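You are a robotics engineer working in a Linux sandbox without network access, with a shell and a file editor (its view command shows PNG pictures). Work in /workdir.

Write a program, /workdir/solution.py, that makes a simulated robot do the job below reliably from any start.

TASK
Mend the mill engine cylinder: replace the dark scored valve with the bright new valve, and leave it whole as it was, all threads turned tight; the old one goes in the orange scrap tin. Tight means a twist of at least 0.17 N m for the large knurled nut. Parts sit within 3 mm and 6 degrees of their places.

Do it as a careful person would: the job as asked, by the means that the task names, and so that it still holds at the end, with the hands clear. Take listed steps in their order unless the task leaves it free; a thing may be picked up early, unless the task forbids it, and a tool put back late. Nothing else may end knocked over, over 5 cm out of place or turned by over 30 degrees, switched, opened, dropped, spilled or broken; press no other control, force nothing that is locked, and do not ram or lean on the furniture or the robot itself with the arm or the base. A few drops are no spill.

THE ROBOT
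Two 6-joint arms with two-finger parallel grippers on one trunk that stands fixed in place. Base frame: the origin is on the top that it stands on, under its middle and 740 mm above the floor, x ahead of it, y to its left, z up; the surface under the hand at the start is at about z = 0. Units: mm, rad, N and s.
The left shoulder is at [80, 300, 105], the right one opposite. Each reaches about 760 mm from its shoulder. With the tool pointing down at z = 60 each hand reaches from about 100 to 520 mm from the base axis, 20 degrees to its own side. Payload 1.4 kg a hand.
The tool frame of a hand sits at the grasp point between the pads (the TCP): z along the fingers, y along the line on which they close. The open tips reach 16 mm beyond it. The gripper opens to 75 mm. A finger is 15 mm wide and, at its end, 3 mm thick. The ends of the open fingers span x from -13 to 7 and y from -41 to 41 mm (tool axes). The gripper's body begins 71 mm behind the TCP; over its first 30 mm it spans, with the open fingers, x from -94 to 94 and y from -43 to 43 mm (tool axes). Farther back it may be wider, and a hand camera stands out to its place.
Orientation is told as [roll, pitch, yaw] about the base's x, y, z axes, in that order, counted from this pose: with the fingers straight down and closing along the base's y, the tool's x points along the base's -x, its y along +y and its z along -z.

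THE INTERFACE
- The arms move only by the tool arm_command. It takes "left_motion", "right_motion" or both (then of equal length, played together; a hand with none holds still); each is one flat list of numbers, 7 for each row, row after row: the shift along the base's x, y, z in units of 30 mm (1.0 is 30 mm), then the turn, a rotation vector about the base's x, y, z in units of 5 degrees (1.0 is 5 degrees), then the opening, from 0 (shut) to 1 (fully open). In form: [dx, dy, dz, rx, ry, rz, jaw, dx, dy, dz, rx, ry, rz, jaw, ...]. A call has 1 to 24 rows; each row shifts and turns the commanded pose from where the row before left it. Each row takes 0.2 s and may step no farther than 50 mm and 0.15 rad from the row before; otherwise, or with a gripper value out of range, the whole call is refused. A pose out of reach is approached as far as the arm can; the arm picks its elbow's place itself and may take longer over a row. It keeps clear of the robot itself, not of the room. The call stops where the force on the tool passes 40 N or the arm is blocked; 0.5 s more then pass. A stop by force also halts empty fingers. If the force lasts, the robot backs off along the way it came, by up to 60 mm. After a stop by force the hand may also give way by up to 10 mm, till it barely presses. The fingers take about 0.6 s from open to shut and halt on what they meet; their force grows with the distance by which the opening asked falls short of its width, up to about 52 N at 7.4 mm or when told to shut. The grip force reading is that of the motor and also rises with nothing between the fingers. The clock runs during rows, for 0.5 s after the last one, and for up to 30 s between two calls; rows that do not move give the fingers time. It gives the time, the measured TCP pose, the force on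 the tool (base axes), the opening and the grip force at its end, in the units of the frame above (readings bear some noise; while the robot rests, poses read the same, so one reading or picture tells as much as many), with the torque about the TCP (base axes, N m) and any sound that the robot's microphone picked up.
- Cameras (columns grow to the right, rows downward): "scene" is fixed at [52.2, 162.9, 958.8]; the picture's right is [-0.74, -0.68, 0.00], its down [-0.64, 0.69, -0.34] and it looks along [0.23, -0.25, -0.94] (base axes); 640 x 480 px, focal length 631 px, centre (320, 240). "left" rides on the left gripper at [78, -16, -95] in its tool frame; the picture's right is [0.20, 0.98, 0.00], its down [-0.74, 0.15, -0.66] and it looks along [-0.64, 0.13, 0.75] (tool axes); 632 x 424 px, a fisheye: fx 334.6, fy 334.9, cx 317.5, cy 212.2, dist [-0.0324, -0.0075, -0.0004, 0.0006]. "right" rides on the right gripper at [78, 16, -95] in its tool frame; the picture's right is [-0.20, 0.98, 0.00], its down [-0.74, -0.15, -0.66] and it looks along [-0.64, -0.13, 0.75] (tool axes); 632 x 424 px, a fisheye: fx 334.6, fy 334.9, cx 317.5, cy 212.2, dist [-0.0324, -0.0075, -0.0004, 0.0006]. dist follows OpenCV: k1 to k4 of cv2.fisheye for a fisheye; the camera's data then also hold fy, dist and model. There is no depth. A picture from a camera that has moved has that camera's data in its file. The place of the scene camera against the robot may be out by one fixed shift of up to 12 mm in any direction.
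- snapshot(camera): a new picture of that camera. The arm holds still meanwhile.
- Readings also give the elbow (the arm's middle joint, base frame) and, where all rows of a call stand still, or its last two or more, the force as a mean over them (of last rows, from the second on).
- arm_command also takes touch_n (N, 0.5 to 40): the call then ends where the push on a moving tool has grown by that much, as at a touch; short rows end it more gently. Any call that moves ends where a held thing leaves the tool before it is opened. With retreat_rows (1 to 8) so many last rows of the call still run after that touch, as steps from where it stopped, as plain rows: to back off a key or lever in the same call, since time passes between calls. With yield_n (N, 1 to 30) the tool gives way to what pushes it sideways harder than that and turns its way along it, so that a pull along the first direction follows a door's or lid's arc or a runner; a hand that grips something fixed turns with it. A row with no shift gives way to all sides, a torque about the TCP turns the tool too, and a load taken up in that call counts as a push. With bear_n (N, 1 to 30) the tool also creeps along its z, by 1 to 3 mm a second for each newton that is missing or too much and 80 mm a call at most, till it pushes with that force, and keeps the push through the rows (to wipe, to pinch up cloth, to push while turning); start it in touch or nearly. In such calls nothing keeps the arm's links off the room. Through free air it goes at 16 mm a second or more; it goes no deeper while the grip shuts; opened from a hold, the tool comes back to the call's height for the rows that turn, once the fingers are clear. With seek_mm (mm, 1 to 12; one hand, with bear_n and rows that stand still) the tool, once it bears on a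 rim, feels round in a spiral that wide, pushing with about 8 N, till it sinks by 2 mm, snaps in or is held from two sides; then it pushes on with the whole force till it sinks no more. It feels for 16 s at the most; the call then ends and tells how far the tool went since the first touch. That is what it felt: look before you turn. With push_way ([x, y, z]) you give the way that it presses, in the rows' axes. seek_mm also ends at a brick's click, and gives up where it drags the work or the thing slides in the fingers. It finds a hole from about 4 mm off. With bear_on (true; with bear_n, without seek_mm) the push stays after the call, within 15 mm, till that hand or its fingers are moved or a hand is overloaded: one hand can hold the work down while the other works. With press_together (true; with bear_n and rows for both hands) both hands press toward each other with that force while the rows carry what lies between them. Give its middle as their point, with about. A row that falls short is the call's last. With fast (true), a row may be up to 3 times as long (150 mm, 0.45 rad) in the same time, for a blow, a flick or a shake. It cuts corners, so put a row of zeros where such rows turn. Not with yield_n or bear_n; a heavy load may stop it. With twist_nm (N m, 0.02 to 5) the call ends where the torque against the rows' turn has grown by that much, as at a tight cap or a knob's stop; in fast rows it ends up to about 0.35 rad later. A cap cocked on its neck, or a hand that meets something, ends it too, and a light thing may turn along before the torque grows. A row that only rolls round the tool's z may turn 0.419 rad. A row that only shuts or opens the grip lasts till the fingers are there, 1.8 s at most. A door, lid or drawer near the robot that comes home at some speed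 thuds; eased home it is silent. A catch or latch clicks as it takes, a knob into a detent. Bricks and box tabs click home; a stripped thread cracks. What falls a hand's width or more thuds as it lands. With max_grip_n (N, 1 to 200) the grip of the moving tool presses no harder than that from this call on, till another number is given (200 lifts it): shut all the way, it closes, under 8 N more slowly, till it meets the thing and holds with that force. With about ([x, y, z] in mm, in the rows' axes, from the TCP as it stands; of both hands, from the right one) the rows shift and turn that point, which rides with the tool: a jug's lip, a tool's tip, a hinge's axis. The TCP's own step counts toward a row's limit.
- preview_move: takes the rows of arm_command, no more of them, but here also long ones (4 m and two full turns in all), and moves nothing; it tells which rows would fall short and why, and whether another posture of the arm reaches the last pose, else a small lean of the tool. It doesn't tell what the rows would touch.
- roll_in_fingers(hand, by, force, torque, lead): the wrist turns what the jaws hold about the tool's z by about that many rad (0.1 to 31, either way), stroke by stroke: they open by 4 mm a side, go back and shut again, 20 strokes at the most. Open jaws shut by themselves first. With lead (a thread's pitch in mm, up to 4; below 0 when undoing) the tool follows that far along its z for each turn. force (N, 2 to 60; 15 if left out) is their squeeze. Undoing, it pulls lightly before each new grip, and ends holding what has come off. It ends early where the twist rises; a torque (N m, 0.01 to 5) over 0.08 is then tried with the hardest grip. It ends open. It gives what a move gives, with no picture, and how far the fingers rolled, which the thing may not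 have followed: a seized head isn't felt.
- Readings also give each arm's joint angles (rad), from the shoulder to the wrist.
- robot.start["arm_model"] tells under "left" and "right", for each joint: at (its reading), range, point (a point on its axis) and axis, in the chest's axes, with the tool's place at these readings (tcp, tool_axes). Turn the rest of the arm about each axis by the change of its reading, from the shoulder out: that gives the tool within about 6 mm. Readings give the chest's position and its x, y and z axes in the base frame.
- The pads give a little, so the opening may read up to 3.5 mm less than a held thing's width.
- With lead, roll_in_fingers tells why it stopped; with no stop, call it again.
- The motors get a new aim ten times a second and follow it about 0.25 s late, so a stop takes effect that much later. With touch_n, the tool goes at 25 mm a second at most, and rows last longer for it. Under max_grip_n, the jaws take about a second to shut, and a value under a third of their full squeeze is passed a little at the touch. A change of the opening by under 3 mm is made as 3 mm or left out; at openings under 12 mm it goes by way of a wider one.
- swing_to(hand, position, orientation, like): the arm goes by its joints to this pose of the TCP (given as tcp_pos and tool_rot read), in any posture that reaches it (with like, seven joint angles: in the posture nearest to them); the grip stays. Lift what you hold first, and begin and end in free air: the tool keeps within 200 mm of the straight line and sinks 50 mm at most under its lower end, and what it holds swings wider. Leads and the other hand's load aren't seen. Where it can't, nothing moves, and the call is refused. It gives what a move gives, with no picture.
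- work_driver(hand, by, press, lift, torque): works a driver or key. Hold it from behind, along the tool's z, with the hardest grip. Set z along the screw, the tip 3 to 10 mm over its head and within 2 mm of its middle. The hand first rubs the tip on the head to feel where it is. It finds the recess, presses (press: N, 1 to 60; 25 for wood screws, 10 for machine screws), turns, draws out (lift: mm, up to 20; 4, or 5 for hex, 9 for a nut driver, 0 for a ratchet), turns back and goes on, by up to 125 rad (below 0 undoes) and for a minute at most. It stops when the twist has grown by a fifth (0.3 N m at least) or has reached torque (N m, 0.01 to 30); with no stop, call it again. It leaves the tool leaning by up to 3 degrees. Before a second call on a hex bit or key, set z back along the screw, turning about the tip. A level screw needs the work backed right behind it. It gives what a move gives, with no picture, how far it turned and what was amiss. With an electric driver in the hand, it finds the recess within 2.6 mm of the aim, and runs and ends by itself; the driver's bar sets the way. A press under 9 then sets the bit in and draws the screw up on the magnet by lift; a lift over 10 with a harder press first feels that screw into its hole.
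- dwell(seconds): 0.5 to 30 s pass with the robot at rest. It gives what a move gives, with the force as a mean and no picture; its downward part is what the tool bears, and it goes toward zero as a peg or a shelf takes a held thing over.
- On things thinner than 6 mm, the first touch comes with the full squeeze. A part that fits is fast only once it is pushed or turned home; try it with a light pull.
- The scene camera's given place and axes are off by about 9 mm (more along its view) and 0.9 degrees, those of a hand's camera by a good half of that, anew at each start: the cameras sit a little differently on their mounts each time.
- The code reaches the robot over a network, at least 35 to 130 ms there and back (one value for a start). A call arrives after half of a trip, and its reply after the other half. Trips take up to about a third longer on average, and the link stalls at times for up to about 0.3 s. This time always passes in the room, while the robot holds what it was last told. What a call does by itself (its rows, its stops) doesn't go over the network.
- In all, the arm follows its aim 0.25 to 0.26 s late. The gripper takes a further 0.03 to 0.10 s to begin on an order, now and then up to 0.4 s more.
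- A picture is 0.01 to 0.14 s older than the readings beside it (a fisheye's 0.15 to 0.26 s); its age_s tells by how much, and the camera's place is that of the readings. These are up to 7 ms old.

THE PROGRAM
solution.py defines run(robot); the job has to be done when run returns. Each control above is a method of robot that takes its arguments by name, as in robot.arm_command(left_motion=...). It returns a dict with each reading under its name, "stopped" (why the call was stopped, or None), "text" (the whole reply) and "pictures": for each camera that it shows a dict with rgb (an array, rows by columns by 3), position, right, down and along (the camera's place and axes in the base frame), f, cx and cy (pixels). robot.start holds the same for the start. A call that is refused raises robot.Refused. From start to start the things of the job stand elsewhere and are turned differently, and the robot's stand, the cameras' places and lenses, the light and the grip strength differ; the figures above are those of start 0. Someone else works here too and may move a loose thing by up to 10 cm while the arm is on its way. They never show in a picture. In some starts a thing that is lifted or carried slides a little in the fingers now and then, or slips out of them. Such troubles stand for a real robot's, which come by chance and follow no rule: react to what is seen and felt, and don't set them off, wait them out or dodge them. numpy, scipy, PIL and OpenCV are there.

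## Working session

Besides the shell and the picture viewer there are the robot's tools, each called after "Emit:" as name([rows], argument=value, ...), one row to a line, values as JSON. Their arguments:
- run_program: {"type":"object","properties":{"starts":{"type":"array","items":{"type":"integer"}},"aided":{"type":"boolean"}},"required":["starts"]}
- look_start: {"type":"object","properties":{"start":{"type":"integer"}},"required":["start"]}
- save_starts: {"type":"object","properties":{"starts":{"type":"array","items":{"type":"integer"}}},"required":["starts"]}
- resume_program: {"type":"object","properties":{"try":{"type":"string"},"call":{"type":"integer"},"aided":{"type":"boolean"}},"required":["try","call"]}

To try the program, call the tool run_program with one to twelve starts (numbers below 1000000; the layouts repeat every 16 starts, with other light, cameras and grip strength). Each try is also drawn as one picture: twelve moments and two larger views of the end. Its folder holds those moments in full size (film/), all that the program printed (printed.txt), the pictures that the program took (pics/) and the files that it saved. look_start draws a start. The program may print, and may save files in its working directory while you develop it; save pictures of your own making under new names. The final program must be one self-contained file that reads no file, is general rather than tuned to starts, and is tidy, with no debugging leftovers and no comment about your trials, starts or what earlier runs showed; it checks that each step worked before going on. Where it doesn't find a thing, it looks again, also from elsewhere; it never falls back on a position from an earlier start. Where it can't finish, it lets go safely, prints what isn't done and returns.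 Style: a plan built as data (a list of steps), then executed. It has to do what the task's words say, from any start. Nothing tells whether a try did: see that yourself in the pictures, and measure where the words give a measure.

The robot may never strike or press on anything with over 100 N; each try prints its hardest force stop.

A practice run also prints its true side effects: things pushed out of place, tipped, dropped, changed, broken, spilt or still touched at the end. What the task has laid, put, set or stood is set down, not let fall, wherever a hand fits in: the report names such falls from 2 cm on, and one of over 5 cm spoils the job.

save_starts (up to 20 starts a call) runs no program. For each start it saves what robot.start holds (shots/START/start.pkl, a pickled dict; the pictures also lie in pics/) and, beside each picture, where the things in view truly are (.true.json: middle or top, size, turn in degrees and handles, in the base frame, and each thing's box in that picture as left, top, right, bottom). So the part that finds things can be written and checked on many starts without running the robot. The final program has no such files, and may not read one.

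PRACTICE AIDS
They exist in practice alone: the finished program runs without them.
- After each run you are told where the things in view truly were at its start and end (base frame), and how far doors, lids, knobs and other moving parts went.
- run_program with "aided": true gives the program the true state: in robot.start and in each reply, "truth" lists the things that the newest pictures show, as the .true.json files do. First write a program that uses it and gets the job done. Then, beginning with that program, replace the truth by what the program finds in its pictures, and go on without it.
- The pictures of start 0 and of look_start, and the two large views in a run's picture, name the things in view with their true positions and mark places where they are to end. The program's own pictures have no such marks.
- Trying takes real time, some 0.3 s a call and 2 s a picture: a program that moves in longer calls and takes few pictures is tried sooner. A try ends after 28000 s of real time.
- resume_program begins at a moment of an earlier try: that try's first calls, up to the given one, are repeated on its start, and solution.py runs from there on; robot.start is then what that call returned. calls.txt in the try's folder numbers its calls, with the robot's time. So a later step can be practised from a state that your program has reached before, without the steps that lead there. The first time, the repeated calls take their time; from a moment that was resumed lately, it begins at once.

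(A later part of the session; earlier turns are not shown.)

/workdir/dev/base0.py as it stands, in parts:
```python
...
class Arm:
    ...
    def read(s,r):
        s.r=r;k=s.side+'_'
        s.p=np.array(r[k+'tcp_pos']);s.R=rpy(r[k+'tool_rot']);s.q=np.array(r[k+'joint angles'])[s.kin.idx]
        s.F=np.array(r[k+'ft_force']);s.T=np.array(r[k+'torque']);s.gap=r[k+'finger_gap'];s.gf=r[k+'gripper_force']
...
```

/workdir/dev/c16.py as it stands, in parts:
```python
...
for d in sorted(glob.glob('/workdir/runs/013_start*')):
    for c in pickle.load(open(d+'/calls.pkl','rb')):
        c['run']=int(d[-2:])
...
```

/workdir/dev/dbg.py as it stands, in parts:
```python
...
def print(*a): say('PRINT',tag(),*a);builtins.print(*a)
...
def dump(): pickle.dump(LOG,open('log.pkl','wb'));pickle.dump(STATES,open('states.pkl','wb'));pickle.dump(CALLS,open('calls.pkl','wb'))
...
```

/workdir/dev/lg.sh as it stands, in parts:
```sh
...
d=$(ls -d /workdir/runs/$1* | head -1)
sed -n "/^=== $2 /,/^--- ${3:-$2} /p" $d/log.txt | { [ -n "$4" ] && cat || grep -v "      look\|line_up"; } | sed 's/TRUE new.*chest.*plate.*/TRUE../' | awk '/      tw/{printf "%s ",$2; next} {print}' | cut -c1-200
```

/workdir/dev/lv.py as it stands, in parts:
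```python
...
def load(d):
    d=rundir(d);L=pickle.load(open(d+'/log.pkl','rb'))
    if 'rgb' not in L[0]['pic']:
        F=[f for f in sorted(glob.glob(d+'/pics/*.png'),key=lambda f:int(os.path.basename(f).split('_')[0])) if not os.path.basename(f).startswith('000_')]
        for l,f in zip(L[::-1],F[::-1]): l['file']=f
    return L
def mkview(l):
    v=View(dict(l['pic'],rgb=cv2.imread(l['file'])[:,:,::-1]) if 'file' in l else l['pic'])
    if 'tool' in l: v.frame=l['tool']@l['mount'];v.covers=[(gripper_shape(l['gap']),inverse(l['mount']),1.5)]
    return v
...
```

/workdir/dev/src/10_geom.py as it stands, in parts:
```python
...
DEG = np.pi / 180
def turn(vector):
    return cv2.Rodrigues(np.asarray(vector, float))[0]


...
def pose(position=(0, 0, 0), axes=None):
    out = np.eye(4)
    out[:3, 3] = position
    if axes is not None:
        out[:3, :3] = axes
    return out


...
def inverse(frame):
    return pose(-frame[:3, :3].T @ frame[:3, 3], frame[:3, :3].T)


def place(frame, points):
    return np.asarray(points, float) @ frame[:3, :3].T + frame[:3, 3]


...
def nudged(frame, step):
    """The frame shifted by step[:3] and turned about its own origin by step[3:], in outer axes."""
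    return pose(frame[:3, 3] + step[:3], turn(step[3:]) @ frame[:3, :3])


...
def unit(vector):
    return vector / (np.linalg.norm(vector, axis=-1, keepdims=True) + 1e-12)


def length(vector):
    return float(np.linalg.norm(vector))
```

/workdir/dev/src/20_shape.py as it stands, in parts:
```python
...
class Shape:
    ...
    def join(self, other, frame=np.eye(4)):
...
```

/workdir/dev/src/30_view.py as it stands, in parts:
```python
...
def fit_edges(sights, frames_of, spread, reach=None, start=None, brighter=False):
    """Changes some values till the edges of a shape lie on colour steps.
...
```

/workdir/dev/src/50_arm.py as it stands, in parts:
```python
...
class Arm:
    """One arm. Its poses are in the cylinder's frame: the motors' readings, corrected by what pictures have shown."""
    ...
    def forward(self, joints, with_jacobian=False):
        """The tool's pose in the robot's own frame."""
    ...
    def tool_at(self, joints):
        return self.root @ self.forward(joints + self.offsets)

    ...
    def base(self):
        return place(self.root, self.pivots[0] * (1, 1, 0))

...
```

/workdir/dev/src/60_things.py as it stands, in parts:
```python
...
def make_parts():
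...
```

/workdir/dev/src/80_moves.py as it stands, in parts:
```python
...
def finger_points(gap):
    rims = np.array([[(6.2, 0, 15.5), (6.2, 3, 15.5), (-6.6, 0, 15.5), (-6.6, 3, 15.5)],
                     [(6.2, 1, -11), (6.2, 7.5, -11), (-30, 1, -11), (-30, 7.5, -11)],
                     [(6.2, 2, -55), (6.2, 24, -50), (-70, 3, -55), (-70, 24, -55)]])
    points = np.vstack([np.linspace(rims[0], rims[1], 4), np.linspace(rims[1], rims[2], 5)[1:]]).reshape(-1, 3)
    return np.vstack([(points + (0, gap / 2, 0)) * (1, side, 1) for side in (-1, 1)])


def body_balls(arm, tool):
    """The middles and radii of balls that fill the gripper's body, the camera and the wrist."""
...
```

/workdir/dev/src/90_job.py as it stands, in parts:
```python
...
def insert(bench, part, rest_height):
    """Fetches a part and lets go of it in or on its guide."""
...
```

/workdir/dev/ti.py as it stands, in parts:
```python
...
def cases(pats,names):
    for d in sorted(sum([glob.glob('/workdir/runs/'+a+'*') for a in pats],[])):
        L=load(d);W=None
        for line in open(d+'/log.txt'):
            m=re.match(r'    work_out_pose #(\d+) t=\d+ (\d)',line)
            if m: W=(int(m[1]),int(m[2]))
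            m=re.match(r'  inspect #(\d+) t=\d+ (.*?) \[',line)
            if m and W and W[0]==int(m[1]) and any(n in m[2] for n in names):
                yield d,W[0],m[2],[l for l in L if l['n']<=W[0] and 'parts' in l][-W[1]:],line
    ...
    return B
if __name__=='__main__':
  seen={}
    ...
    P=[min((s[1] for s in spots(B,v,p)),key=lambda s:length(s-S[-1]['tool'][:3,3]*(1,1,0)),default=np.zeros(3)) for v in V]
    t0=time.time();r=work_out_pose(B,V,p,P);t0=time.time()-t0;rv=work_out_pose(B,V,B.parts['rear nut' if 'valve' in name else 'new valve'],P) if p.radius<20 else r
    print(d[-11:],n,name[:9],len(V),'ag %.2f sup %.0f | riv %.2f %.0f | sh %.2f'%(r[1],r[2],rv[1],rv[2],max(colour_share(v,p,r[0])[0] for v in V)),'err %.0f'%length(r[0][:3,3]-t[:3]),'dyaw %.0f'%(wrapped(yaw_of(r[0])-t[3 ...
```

View /tmp/a.png

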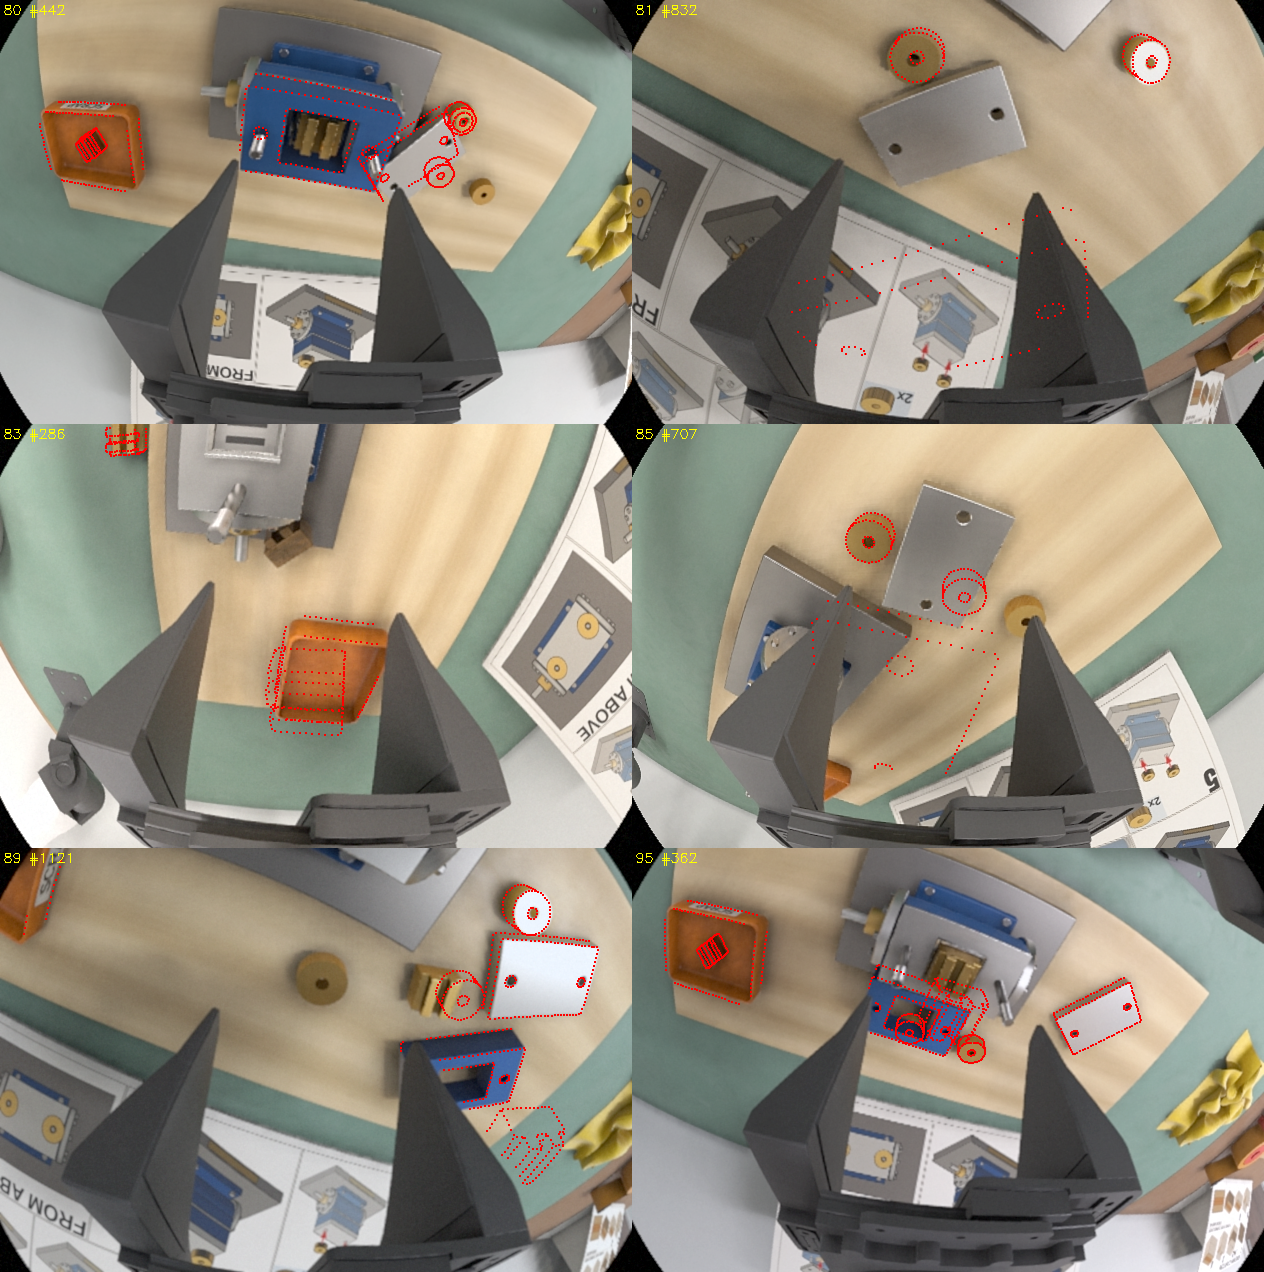

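```bash
cd /workdir/dev; f(){ grep -v "line_up" ../runs/018_start$1/log.txt | grep -B$3 -m${4:-1} "PRINT.*$2" | sed 's/TRUE new.*chest.*plate.*/TRUE../' | cut -c1-175; echo; }; f 94 "does not go in" 32 | grep -v "      look.*held -1" | sed -n '1,9p;22,40p'; f 85 "does not go in" 40 | grep  "grasp\|touch_down\|close_on" | head -7;  f 81 "does not go in" 44 | grep  "grasp\|touch_down\|close_on" | head -7
```

```text
      look #437 t=548 l 0.72 at [ -0.5   0.2 108.5] moved [ 0.2  0.4 -0.3] held 0.69 [ 0.9 -0.1 13.5] [-1.1  0.1]
      look #443 t=552 l 0.72 at [ -0.    1.1 110.2] moved [-0.3 -0.  -0.1] held 0.71 [ 0.8 -0.1 13.6] [-1.1  0.1]
    touch_down #447 t=556 6.0 l p[  1.2   2.4 110. ] z[1.3 0.5] yaw-0 F[ 0. -2.  5.] Tz0.01 gap21.4/57 [ 0.8  2.4 96.5]/0.1/0.5 TRUE new[2,3,95]/179/1
      look #450 t=556 l 0.72 at [  0.7  -0.7 109.7] moved [-0.6  1.4 -0.1] held 0.72 [ 0.9 -0.2 13.4] [-1.1  0.1]
    touch_down #456 t=563 2.0 l p[  0.4   0.2 106. ] z[1.  0.6] yaw-0 F[ 1. -0.  6.] Tz0.02 gap21.4/58 [-0.3  0.2 92.5]/0.0/0.5 TRUE new[1,0,91]/179/1
      look #459 t=564 l 0.72 at [  1.8   0.1 109. ] moved [ 0.6 -0.2 -0.1] held 0.70 [ 1.  -0.1 13.3] [-1.2  0.1]
      look #466 t=569 l 0.72 at [  4.1  -0.4 109.9] moved [ 0.5 -0.3 -0.3] held 0.67 [ 0.8 -0.1 13.5] [-1.2  0.1]
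      look #477 t=578 l 0.71 at [  2.1  -1.3 110.3] moved [ 0.  -0.4  0.1] held 0.67 [ 1.  -0.2 13.3] [-1.3  0.1]
      look #484 t=582 l 0.72 at [  2.5  -0.1 110.1] moved [-0.5  0.5 -0. ] held 0.68 [ 0.9 -0.1 13.5] [-1.4  0.1]
    touch_down #550 t=639 0.4 l p[-168.9  -40.2   36.1] z[1.  1.9] yaw55 F[-0.  0.  4.] Tz0.04 gap21.4/58 [-168.9  -40.    21.4]/54.9/2.8 TRUE new[-168,-40,21]/-125/2
    let_go #551 t=640 l p[-167.5  -40.1   36.7] z[1.2 2.2] yaw55 F[1. 0. 0.] Tz-0.03 gap35.4/0
  put_down #552 t=642 l p[-167.7  -40.8   82.7] z[1.1 2.5] yaw55 F[-0.  0. -2.] Tz0.01 gap35.4/0 TRUE..
  insert #552 t=642 RAISED the new valve does not go in
PRINT #552 t=642 put_back: the new valve does not go in

    touch_down #438 t=625 5.8 l p[  3.6   1.4 107.6] z[2.2 0.3] yaw-0 F[-1. -1.  1.] Tz0.00 gap21.3/56 [ 1.5  1.3 96.3]/-0.0/0.5 TRUE new[1,1,94]/-180/2
    touch_down #452 t=636 5.9 l p[  3.2   1.5 107.7] z[2.1 0.3] yaw-0 F[ 1. -1.  4.] Tz-0.02 gap21.3/56 [ 1.1  1.4 96.4]/-0.0/0.5 TRUE new[3,0,94]/179/2
    touch_down #459 t=641 6.5 l p[  4.4   0.7 108.2] z[1.9 0.1] yaw-0 F[-0. -1.  2.] Tz0.01 gap21.3/56 [ 2.2  0.5 97. ]/-0.0/0.1 TRUE new[3,1,94]/-180/1
    touch_down #479 t=656 3.5 l p[  1.4   0.1 105.4] z[ 1.8 -0.2] yaw-0 F[ 0. -1.  0.] Tz-0.06 gap21.3/56 [-0.7 -0.2 94. ]/-0.1/0.2 TRUE new[0,0,92]/-180/1
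    touch_down #484 t=660 4.9 l p[  1.6   0.4 106.6] z[ 1.6 -0.4] yaw0 F[ 0. -2.  2.] Tz0.00 gap21.3/56 [-0.6  0.1 95.4]/0.0/0.4 TRUE new[0,0,93]/-180/1
    touch_down #505 t=676 4.8 l p[  2.5  -1.1 106.3] z[1.6 0.1] yaw-0 F[1. 0. 1.] Tz0.01 gap21.3/56 [ 0.2 -1.3 95.3]/-0.1/0.2 TRUE new[1,-1,93]/-180/1
    touch_down #515 t=684 6.8 l p[  5.    0.4 108.3] z[ 1.9 -0.1] yaw0 F[ 1. -1.  2.] Tz-0.02 gap21.3/56 [ 2.7  0.  97.3]/0.0/0.1 TRUE new[5,0,94]/-180/1
  grasp #368 t=448 new valve l p[155.9 -30.2  76.9] z[-0.2 -0.1] yaw43 F[ 0.  0. -1.] Tz0.00 gap21.6/53 TRUE new[155,-30,63]/43/0
    touch_down #385 t=466 2.1 l p[  0.5  -0.2 104.6] z[ 0.2 -0.1] yaw-0 F[ 1. -1.  2.] Tz0.01 gap21.6/53 [-0.2 -0.2 92.6]/0.0/0.0 TRUE new[0,0,91]/-1/0
    touch_down #391 t=471 2.2 l p[  0.9   0.1 104.7] z[0.3 0. ] yaw-0 F[ 0. -1.  3.] Tz-0.05 gap21.6/53 [ 0.2  0.1 92.7]/0.1/0.1 TRUE new[1,0,90]/-1/0
    touch_down #401 t=479 3.6 l p[  0.5  -0.4 106.1] z[-0.  0.] yaw-0 F[ 1. -0.  2.] Tz0.03 gap21.6/53 [-0.3 -0.4 94.1]/-0.1/0.3 TRUE new[1,0,92]/-1/0
    touch_down #420 t=494 2.6 l p[ -0.1   0.1 105. ] z[ 0.5 -0.1] yaw-0 F[ 0. -1.  2.] Tz0.02 gap21.6/53 [-0.8  0.  93.1]/-0.0/0.1 TRUE new[0,0,91]/-1/0
    touch_down #426 t=499 2.6 l p[ -0.2   0.9 105.1] z[ 0.3 -0.5] yaw-0 F[ 1. -1.  3.] Tz0.01 gap21.6/53 [-0.9  0.8 93.1]/0.1/0.4 TRUE new[0,0,91]/-1/1
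    touch_down #442 t=510 4.7 l p[  0.5  -0.7 107.1] z[0.5 0.1] yaw-0 F[ 1. -0.  2.] Tz0.03 gap21.3/53 [-0.2 -0.7 95.2]/-0.0/0.2 TRUE new[1,-1,92]/-1/0
```

```bash
cd /workdir/dev; cat > th.py <<'E'
from ti import *
def samples(pats):
    out={}
    for d in sorted(sum([glob.glob('/workdir/runs/'+a+'*') for a in pats],[])):
        L=[l for l in load(d) if 'parts' in l];C=pickle.load(open(d+'/calls.pkl','rb'));byn={c['n']:c for c in C}
        for a,l in zip(L,L[1:]):
            if l['held'] and not a['held'] and l['side']==a['side']:
                c=next((c for c in C if a['n']<c['n']<l['n'] and 'close_on' in c['by']),None)
                f=l['parts'][l['held']][0]
                if c is None or ('nut' in l['held'] and f[2,3]>100): continue
                st=pickle.load(open('/workdir/shots/0/start.pkl','rb'))
                class R: start=st
                A=Arm(R,l['side']);A.root=a['root'];A.offsets=a['after']
                g=inverse(A.tool_at(c['j']))@f;g[1,3]=0
                if length(g[:3,3]-l['grip'][:3,3])<4: out.setdefault(l['held'].replace('rear ','').replace('front ',''),[]).append((l,g))
    return out
def bias(S,shape):
    R=[]
    for l,g in S:
        v=mkview(l);fit=fit_edges([(v,functools.partial(v.edges,shape))],lambda x:[inverse(l['mount'])@nudged(g,x)],[5,5,5,.01,.03,.01],4)
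        ray=unit(g[:3,3]-l['mount'][:3,3]);up=unit(np.cross((0,1,0),ray));R.append([fit.values[:3]@ray,fit.values[:3]@up,fit.values[1],fit.values[4]/DEG,fit.agree])
    return np.array(R)
if __name__=='__main__':
    S=samples(['014','018']);P=make_parts();pickle.dump(S,open('/tmp/held.pkl','wb'))
    for k,s in S.items():
        R=bias(s,P['rear nut' if k=='nut' else k].shape);print(k,len(R),'along,across,y,pitch,agree: med',np.median(R,0),'sd',R.std(0))
E
OMP_NUM_THREADS=1 python th.py
```

```text
plate 31 along,across,y,pitch,agree: med [ 0.2   0.14 -0.01 -0.33  0.78] sd [0.75 0.55 0.27 0.34 0.05]
chest 31 along,across,y,pitch,agree: med [ 0.76 -0.26  0.19 -0.45  0.78] sd [0.69 0.42 0.07 0.25 0.03]
old valve 20 along,across,y,pitch,agree: med [-0.22 -0.36 -0.09 -0.46  0.61] sd [0.91 0.48 0.08 0.88 0.09]
new valve 36 along,across,y,pitch,agree: med [ 0.19 -0.5   0.03  1.09  0.7 ] sd [1.81 0.68 0.17 1.79 0.13]
nut 26 along,across,y,pitch,agree: med [ 1.18  0.02  0.22 -0.26  0.88] sd [0.83 0.44 0.17 0.27 0.05]
```

```bash
cd /workdir/dev; cat > ins.py <<'E'
import sys,re,glob,collections
R=collections.defaultdict(list)
for d in sorted(sum([glob.glob('/workdir/runs/'+a+'*') for a in sys.argv[1:]],[])):
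    k=0;step=''
    for l in open(d+'/log.txt'):
        if l.startswith('==='): step=' '.join(l.split()[3:5]).split('#')[0].replace('rear ','').replace('front ','')
        if l.startswith(('  grasp','===','PRINT')): k=0
        if l.startswith('    touch_down'): k+=1
        if l.startswith('  insert') and ('RAISED' not in l or 'go in' in l): R[step].append('%d%s'%(k-1,'X' if 'RAISED' in l else ''))
for k,v in R.items(): print(k,*v)
E
python ins.py 014 018; f(){ grep -v "line_up" ../runs/018_start$1/log.txt | grep -B$3 -m${4:-1} "PRINT.*$2" | sed 's/TRUE new.*chest.*plate.*/TRUE../' | cut -c1-185; echo; }; f 94 "no free way" 7 4 | grep -v "      look"; f 94 "screw_on.*\(stopped\|free\|held\)" 5 5| grep -v "      look"
```

```text
new valve 1 1 1 1 1 1 10X 10X 1 3 10X 1 1 1 1 1 10X 1
chest  1 1 1 1 1 1 1 1 1 1 1 1 1 1
plate  1 1 1 1 1 1 1 1 1 1 1
nut 2 1 1 1 1 1 1 1 1 1 1 1 1 1 1 2 1 1 2 1 3 1
MONKEY #103 t=127 rear nut [-29.5  -3.7 175.7]/165.1/8.0
  put_down #105 t=129 RAISED the rear nut slipped out of the fingers
PRINT #105 t=129 take_off: the rear nut slipped out of the fingers
    let_go #106 t=130 l p[-29.9  -4.2 185.2] z[3.8 7. ] yaw165 F[ 1. -0.  0.] Tz-0.04 gap18.0/0
  inspect #107 t=134 rear nut [-28.8  -2.7 118.5] None [-28.8  -2.7 174.2]/165.0/7.9 TRUE nut[-54,-177,13]/39/90 nut[29,0,118]/0/0
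   !#111 None ["left hand out of reach, approached as far as the arm can: row 3 (row 3: the arm would meet the robot's body; short by 5.0 mm and 0.035 rad)"]
  inspect #111 t=147 RAISED the left hand has no free way
PRINT #111 t=147 take_off: the left hand has no free way
  inspect #111 t=147 rear nut [-28.8  -2.7 118.5] None [-28.8  -2.7 174.2]/165.0/7.9 TRUE nut[-54,-177,13]/39/90 nut[29,0,118]/0/0
   !#117 None ["left hand out of reach, approached as far as the arm can: row 8 (row 8: the arm would meet the robot's body; short by 1.0 mm and 0.07 rad)"]
  inspect #117 t=163 RAISED the left hand has no free way
PRINT #117 t=163 take_off: the left hand has no free way
  inspect #117 t=163 rear nut [-28.8  -2.7 118.5] None [-28.8  -2.7 174.2]/165.0/7.9 TRUE nut[-54,-177,13]/39/90 nut[29,0,118]/0/0
   !#122 None ["left hand out of reach, approached as far as the arm can: row 8 (row 8: the arm would meet the robot's body; short by 1.0 mm and 0.07 rad)"]
  inspect #122 t=176 RAISED the left hand has no free way
PRINT #122 t=176 take_off: the left hand has no free way
  inspect #122 t=176 rear nut [-28.8  -2.7 118.5] None [-28.8  -2.7 174.2]/165.0/7.9 TRUE nut[-54,-177,13]/39/90 nut[29,0,118]/0/0
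   !#127 None ["left hand out of reach, approached as far as the arm can: row 9 (row 9: the arm would meet the robot's body; short by 1.0 mm and 0.105 rad)"]
  inspect #127 t=189 RAISED the left hand has no free way
PRINT #127 t=189 take_off: the left hand has no free way

    watch #707 t=809 rear nut [ -53.1 -178.2   13. ]/-140.5/89.8 TRUE nut[-54,-177,13]/39/90 nut[-118,-1,19]/-57/0
   !#708 None ["left hand out of reach, approached as far as the arm can: row 3 (row 3: the arm would meet the robot's body; short by 7.0 mm and 0.017 rad)"]
  grasp #708 t=810 RAISED the left hand was stopped on its way
  relay #708 t=810 RAISED the left hand was stopped on its way
  insert #708 t=810 RAISED the left hand was stopped on its way
PRINT #708 t=810 screw_on: the left hand was stopped on its way
--
    watch #712 t=815 rear nut [ -52.8 -177.8   13.1]/-139.9/90.1 TRUE nut[-54,-177,13]/39/90 nut[-118,-1,19]/-57/0
   !#713 None ["left hand out of reach, approached as far as the arm can: row 1 (row 1: the arm would meet the robot's body; short by 9.0 mm and 0.017 rad)"]
  grasp #713 t=816 RAISED the left hand was stopped on its way
  relay #713 t=816 RAISED the left hand was stopped on its way
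  insert #713 t=816 RAISED the left hand was stopped on its way
PRINT #713 t=816 screw_on: the left hand was stopped on its way
--
    watch #719 t=826 rear nut [ -51.7 -178.4   12.9]/-140.7/90.2 TRUE nut[-54,-177,13]/39/90 nut[-118,-1,19]/-57/0
   !#720 None ["left hand out of reach, approached as far as the arm can: row 2 (row 2: the arm would meet the robot's body; short by 2.0 mm and 0.052 rad)"]
  grasp #720 t=827 RAISED the left hand was stopped on its way
  relay #720 t=827 RAISED the left hand was stopped on its way
  insert #720 t=827 RAISED the left hand was stopped on its way
PRINT #720 t=827 screw_on: the left hand was stopped on its way
--
  inspect #761 t=868 rear nut [ -60.5 -109.8    6.5] left [ -92.  -117.5   12.4]/-92.9/89.8 TRUE nut[-91,-117,13]/87/90 nut[-118,-1,19]/-57/0
   !#763 None ["left hand out of reach, approached as far as the arm can: row 9 (row 9: the arm would meet the robot's body; short by 3.0 mm and 0.087 rad)"]
  grasp #763 t=874 RAISED the left hand has no free way
  relay #763 t=874 RAISED the left hand has no free way
  insert #763 t=874 RAISED the left hand has no free way
PRINT #763 t=874 screw_on: the left hand has no free way
--
    watch #823 t=928 rear nut [ -90.5 -117.8   15.5]/-87.4/98.5 TRUE nut[-91,-117,13]/87/90 nut[-117,0,19]/-57/0
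  grasp #834 t=936 RAISED the left hand is held up
  relay #834 t=936 RAISED the left hand is held up
  insert #834 t=936 RAISED the left hand is held up
PRINT #834 t=936 screw_on: the left hand is held up
```

```bash
cd /workdir/dev; cat > /tmp/sc.py <<'E'
import sys;sys.path.insert(0,'/workdir/dev')
from ti import *
st=pickle.load(open('/workdir/shots/0/start.pkl','rb'))
class R: start=st
AR={s:Arm(R,s) for s in ('left','right')}
print(AR['left'].pivots.round(),AR['left'].limits.round(2).T)
def info(A,j):
    T=A.forward(j);m,r=body_balls(A,T);m=np.vstack([m,place(T,finger_points(60))]);r=np.r_[r,np.zeros(len(m)-len(r))]
    d=np.linalg.norm(m[:,:2]-A.base[:2],axis=1)-r;k=np.argmin(d+np.maximum(m[:,2]-r-160,0)*3)
    return d[k],k,m[k]-A.base,T[:3,3]-A.base
ok=[]
for d in sorted(glob.glob('/workdir/runs/01[348]*')):
    C=pickle.load(open(d+'/calls.pkl','rb'));bad=[int(x) for x in re.findall(r"!#(\d+) .*robot's body",open(d+'/log.txt').read())]
    for c in C:
        A=AR[c['side']];i=info(A,c['j'])
        if c['n'] in bad: print(d[-11:],c['n'],'d %.0f ball %d'%i[:2],i[2].round(),i[3].round(),c['j'].round(2))
        elif c['r']: ok.append((i[0],i[1],i[2].round(),d[-11:],c['n']))
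ok.sort(key=lambda x:x[0]);seen=set()
for o in ok:
    if o[3] not in seen and len(seen)<6: seen.add(o[3]);print('ok %.0f'%o[0],*o[1:])
E
OMP_NUM_THREADS=1 python /tmp/sc.py
```

```text
[[ 60. 300.  64.]
 [ 80. 300. 105.]
 [194. 299. 343.]
 [445. 297. 363.]
 [484. 296. 288.]
 [444. 296. 253.]] [[-2.58 -1.54  0.03 -1.54  0.03 -2.06]
 [ 3.02  2.06  3.05  1.54  3.11  2.06]]
013_start53 345 d 84 ball 3 [34. 95. 85.] [125. 172.  71.] [ 1.6  -0.6   2.71  0.81  2.18 -1.91]
014_start79 285 d 43 ball 17 [ 60.  26. 187.] [ 97. -51.  87.] [ 0.67 -0.51  2.35  1.3   1.54 -0.6 ]
014_start79 290 d 40 ball 17 [ 55.  29. 190.] [ 94. -44.  88.] [ 0.66 -0.51  2.35  1.32  1.56 -0.58]
014_start79 297 d 42 ball 17 [ 58.  26. 186.] [ 97. -51.  87.] [ 0.69 -0.52  2.36  1.29  1.55 -0.59]
014_start79 304 d 70 ball 83 [ 68.  14. 138.] [ 90. -36.  88.] [ 0.13 -0.51  2.36  1.33  1.55  0.46]
014_start79 311 d 69 ball 83 [ 68.  12. 139.] [ 91. -37.  88.] [ 0.16 -0.52  2.36  1.33  1.57  0.51]
018_start94 111 d 57 ball 17 [ 76. -22. 179.] [  76. -104.   75.] [ 1.11 -0.38  2.33  1.23  1.55 -0.6 ]
018_start94 117 d 16 ball 17 [  3. -38. 191.] [ 56. -91.  83.] [ 0.97 -0.38  2.32  1.29  1.54  0.01]
018_start94 122 d 15 ball 17 [  1. -37. 198.] [ 56. -90.  91.] [ 0.97 -0.4   2.3   1.32  1.54  0.02]
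018_start94 127 d 15 ball 17 [  8. -36. 195.] [ 56. -93.  85.] [ 1.01 -0.36  2.3   1.31  1.55 -0.03]
018_start94 708 d 72 ball 7 [ 53. -72. 159.] [  60. -108.   60.] [ 1.27 -0.38  2.39  1.39  1.96  1.92]
018_start94 713 d 68 ball 7 [ 54. -66. 160.] [  62. -101.   61.] [ 1.24 -0.39  2.4   1.4   1.96  1.92]
018_start94 720 d 40 ball 17 [ -2. -62. 147.] [  63. -104.   40.] [ 1.   -0.28  2.43  1.08  1.6   0.18]
018_start94 763 d 17 ball 17 [ 28. -28. 193.] [ 95. -66.  87.] [ 0.29 -0.37  2.31  1.29  1.33 -0.1 ]
ok 17 17 [ 28. -27. 193.] 018_start94 764
ok 31 17 [ 51.  13. 338.] 014_start64 658
ok 32 17 [ 53.   9. 340.] 018_start80 444
ok 33 17 [ 55.  -1. 339.] 014_start79 288
ok 33 17 [ 55.   7. 338.] 013_start48 305
ok 34 17 [ 56.  -9. 336.] 014_start62 797
```

```bash
cd /workdir/dev; python - <<'E'
s=open('/tmp/sc.py').read()
a=s.index('def info');b=s.index('ok=[]')
s=s[:a]+'''def info(A,j):
    T=A.forward(j);m,r=body_balls(A,T);m,r=m[:-2],r[:-2]
    F=np.eye(4);P=[]
    for pv,ax,an in zip(A.pivots,A.axes,j-A.home):
        P.append(place(F,pv));l=turn(ax*an);F=F@pose(pv-l@pv,l)
    seg=np.linspace(P[1],P[2],30)
    D=np.linalg.norm(m[:,None]-seg,axis=2)-r[:,None];k,i=np.unravel_index(D.argmin(),D.shape)
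    return D[k,i],k,np.array([i]),T[:3,3]-A.base
'''+s[b:].replace("ok.append((i[0],i[1],i[2].round(),","ok.append((i[0],i[1],np.r_[i[2],i[3],c['j']*100].round(),").replace('<6','<12')
open('/tmp/sc2.py','w').write(s)
E
OMP_NUM_THREADS=1 python /tmp/sc2.py | tail -26
```

```text
013_start53 345 d 69 ball 3 [0] [125. 172.  71.] [ 1.6  -0.6   2.71  0.81  2.18 -1.91]
014_start79 285 d 54 ball 17 [7] [ 97. -51.  87.] [ 0.67 -0.51  2.35  1.3   1.54 -0.6 ]
014_start79 290 d 51 ball 17 [8] [ 94. -44.  88.] [ 0.66 -0.51  2.35  1.32  1.56 -0.58]
014_start79 297 d 53 ball 17 [7] [ 97. -51.  87.] [ 0.69 -0.52  2.36  1.29  1.55 -0.59]
014_start79 304 d 66 ball 17 [8] [ 90. -36.  88.] [ 0.13 -0.51  2.36  1.33  1.55  0.46]
014_start79 311 d 71 ball 17 [7] [ 91. -37.  88.] [ 0.16 -0.52  2.36  1.33  1.57  0.51]
018_start94 111 d 61 ball 17 [6] [  76. -104.   75.] [ 1.11 -0.38  2.33  1.23  1.55 -0.6 ]
018_start94 117 d 26 ball 17 [8] [ 56. -91.  83.] [ 0.97 -0.38  2.32  1.29  1.54  0.01]
018_start94 122 d 29 ball 17 [9] [ 56. -90.  91.] [ 0.97 -0.4   2.3   1.32  1.54  0.02]
018_start94 127 d 26 ball 17 [9] [ 56. -93.  85.] [ 1.01 -0.36  2.3   1.31  1.55 -0.03]
018_start94 708 d 65 ball 11 [2] [  60. -108.   60.] [ 1.27 -0.38  2.39  1.39  1.96  1.92]
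018_start94 713 d 61 ball 11 [2] [  62. -101.   61.] [ 1.24 -0.39  2.4   1.4   1.96  1.92]
018_start94 720 d 33 ball 17 [3] [  63. -104.   40.] [ 1.   -0.28  2.43  1.08  1.6   0.18]
018_start94 763 d 27 ball 17 [8] [ 95. -66.  87.] [ 0.29 -0.37  2.31  1.29  1.33 -0.1 ]
ok 27 17 [  8.  95. -66.  87.  29. -37. 231. 129. 133. -10.] 018_start94 764
ok 68 3 [   0.  125.  172.   71.  160.  -61.  271.   80.  219. -192.] 013_start53 347
ok 71 17 [ 15. 168.  -0.  99.  -0.  18. 190. 150. 157.  -1.] 018_start87 7
ok 71 17 [ 16. 168.  -1. 103.  -0.  18. 189. 152. 156.  -0.] 013_start63 2
ok 71 17 [ 16. 168.  -1. 101.   0.  18. 189. 151. 157.  -0.] 018_start84 7
ok 72 17 [ 15. 169.  -0. 100.   0.  18. 190. 150. 157.  -1.] 013_start59 7
ok 72 17 [ 15. 167.  -2. 100.   0.  17. 190. 150. 157.   1.] 014_start74 7
ok 72 17 [  1. 138. 164.  69. 122. -21. 230.  90. 207.  16.] 018_start85 339
ok 72 17 [ 16. 169.  -1. 100.   0.  18. 189. 151. 156.  -1.] 018_start89 7
ok 72 17 [ 15. 169.  -1. 100.   0.  18. 189. 151. 157.  -1.] 018_start80 7
ok 72 17 [ 15. 169.  -1. 100.   0.  18. 190. 150. 156.  -0.] 014_start79 7
ok 72 17 [ 15. 169.  -1. 100.  -0.  18. 190. 150. 157.   0.] 018_start95 7
```

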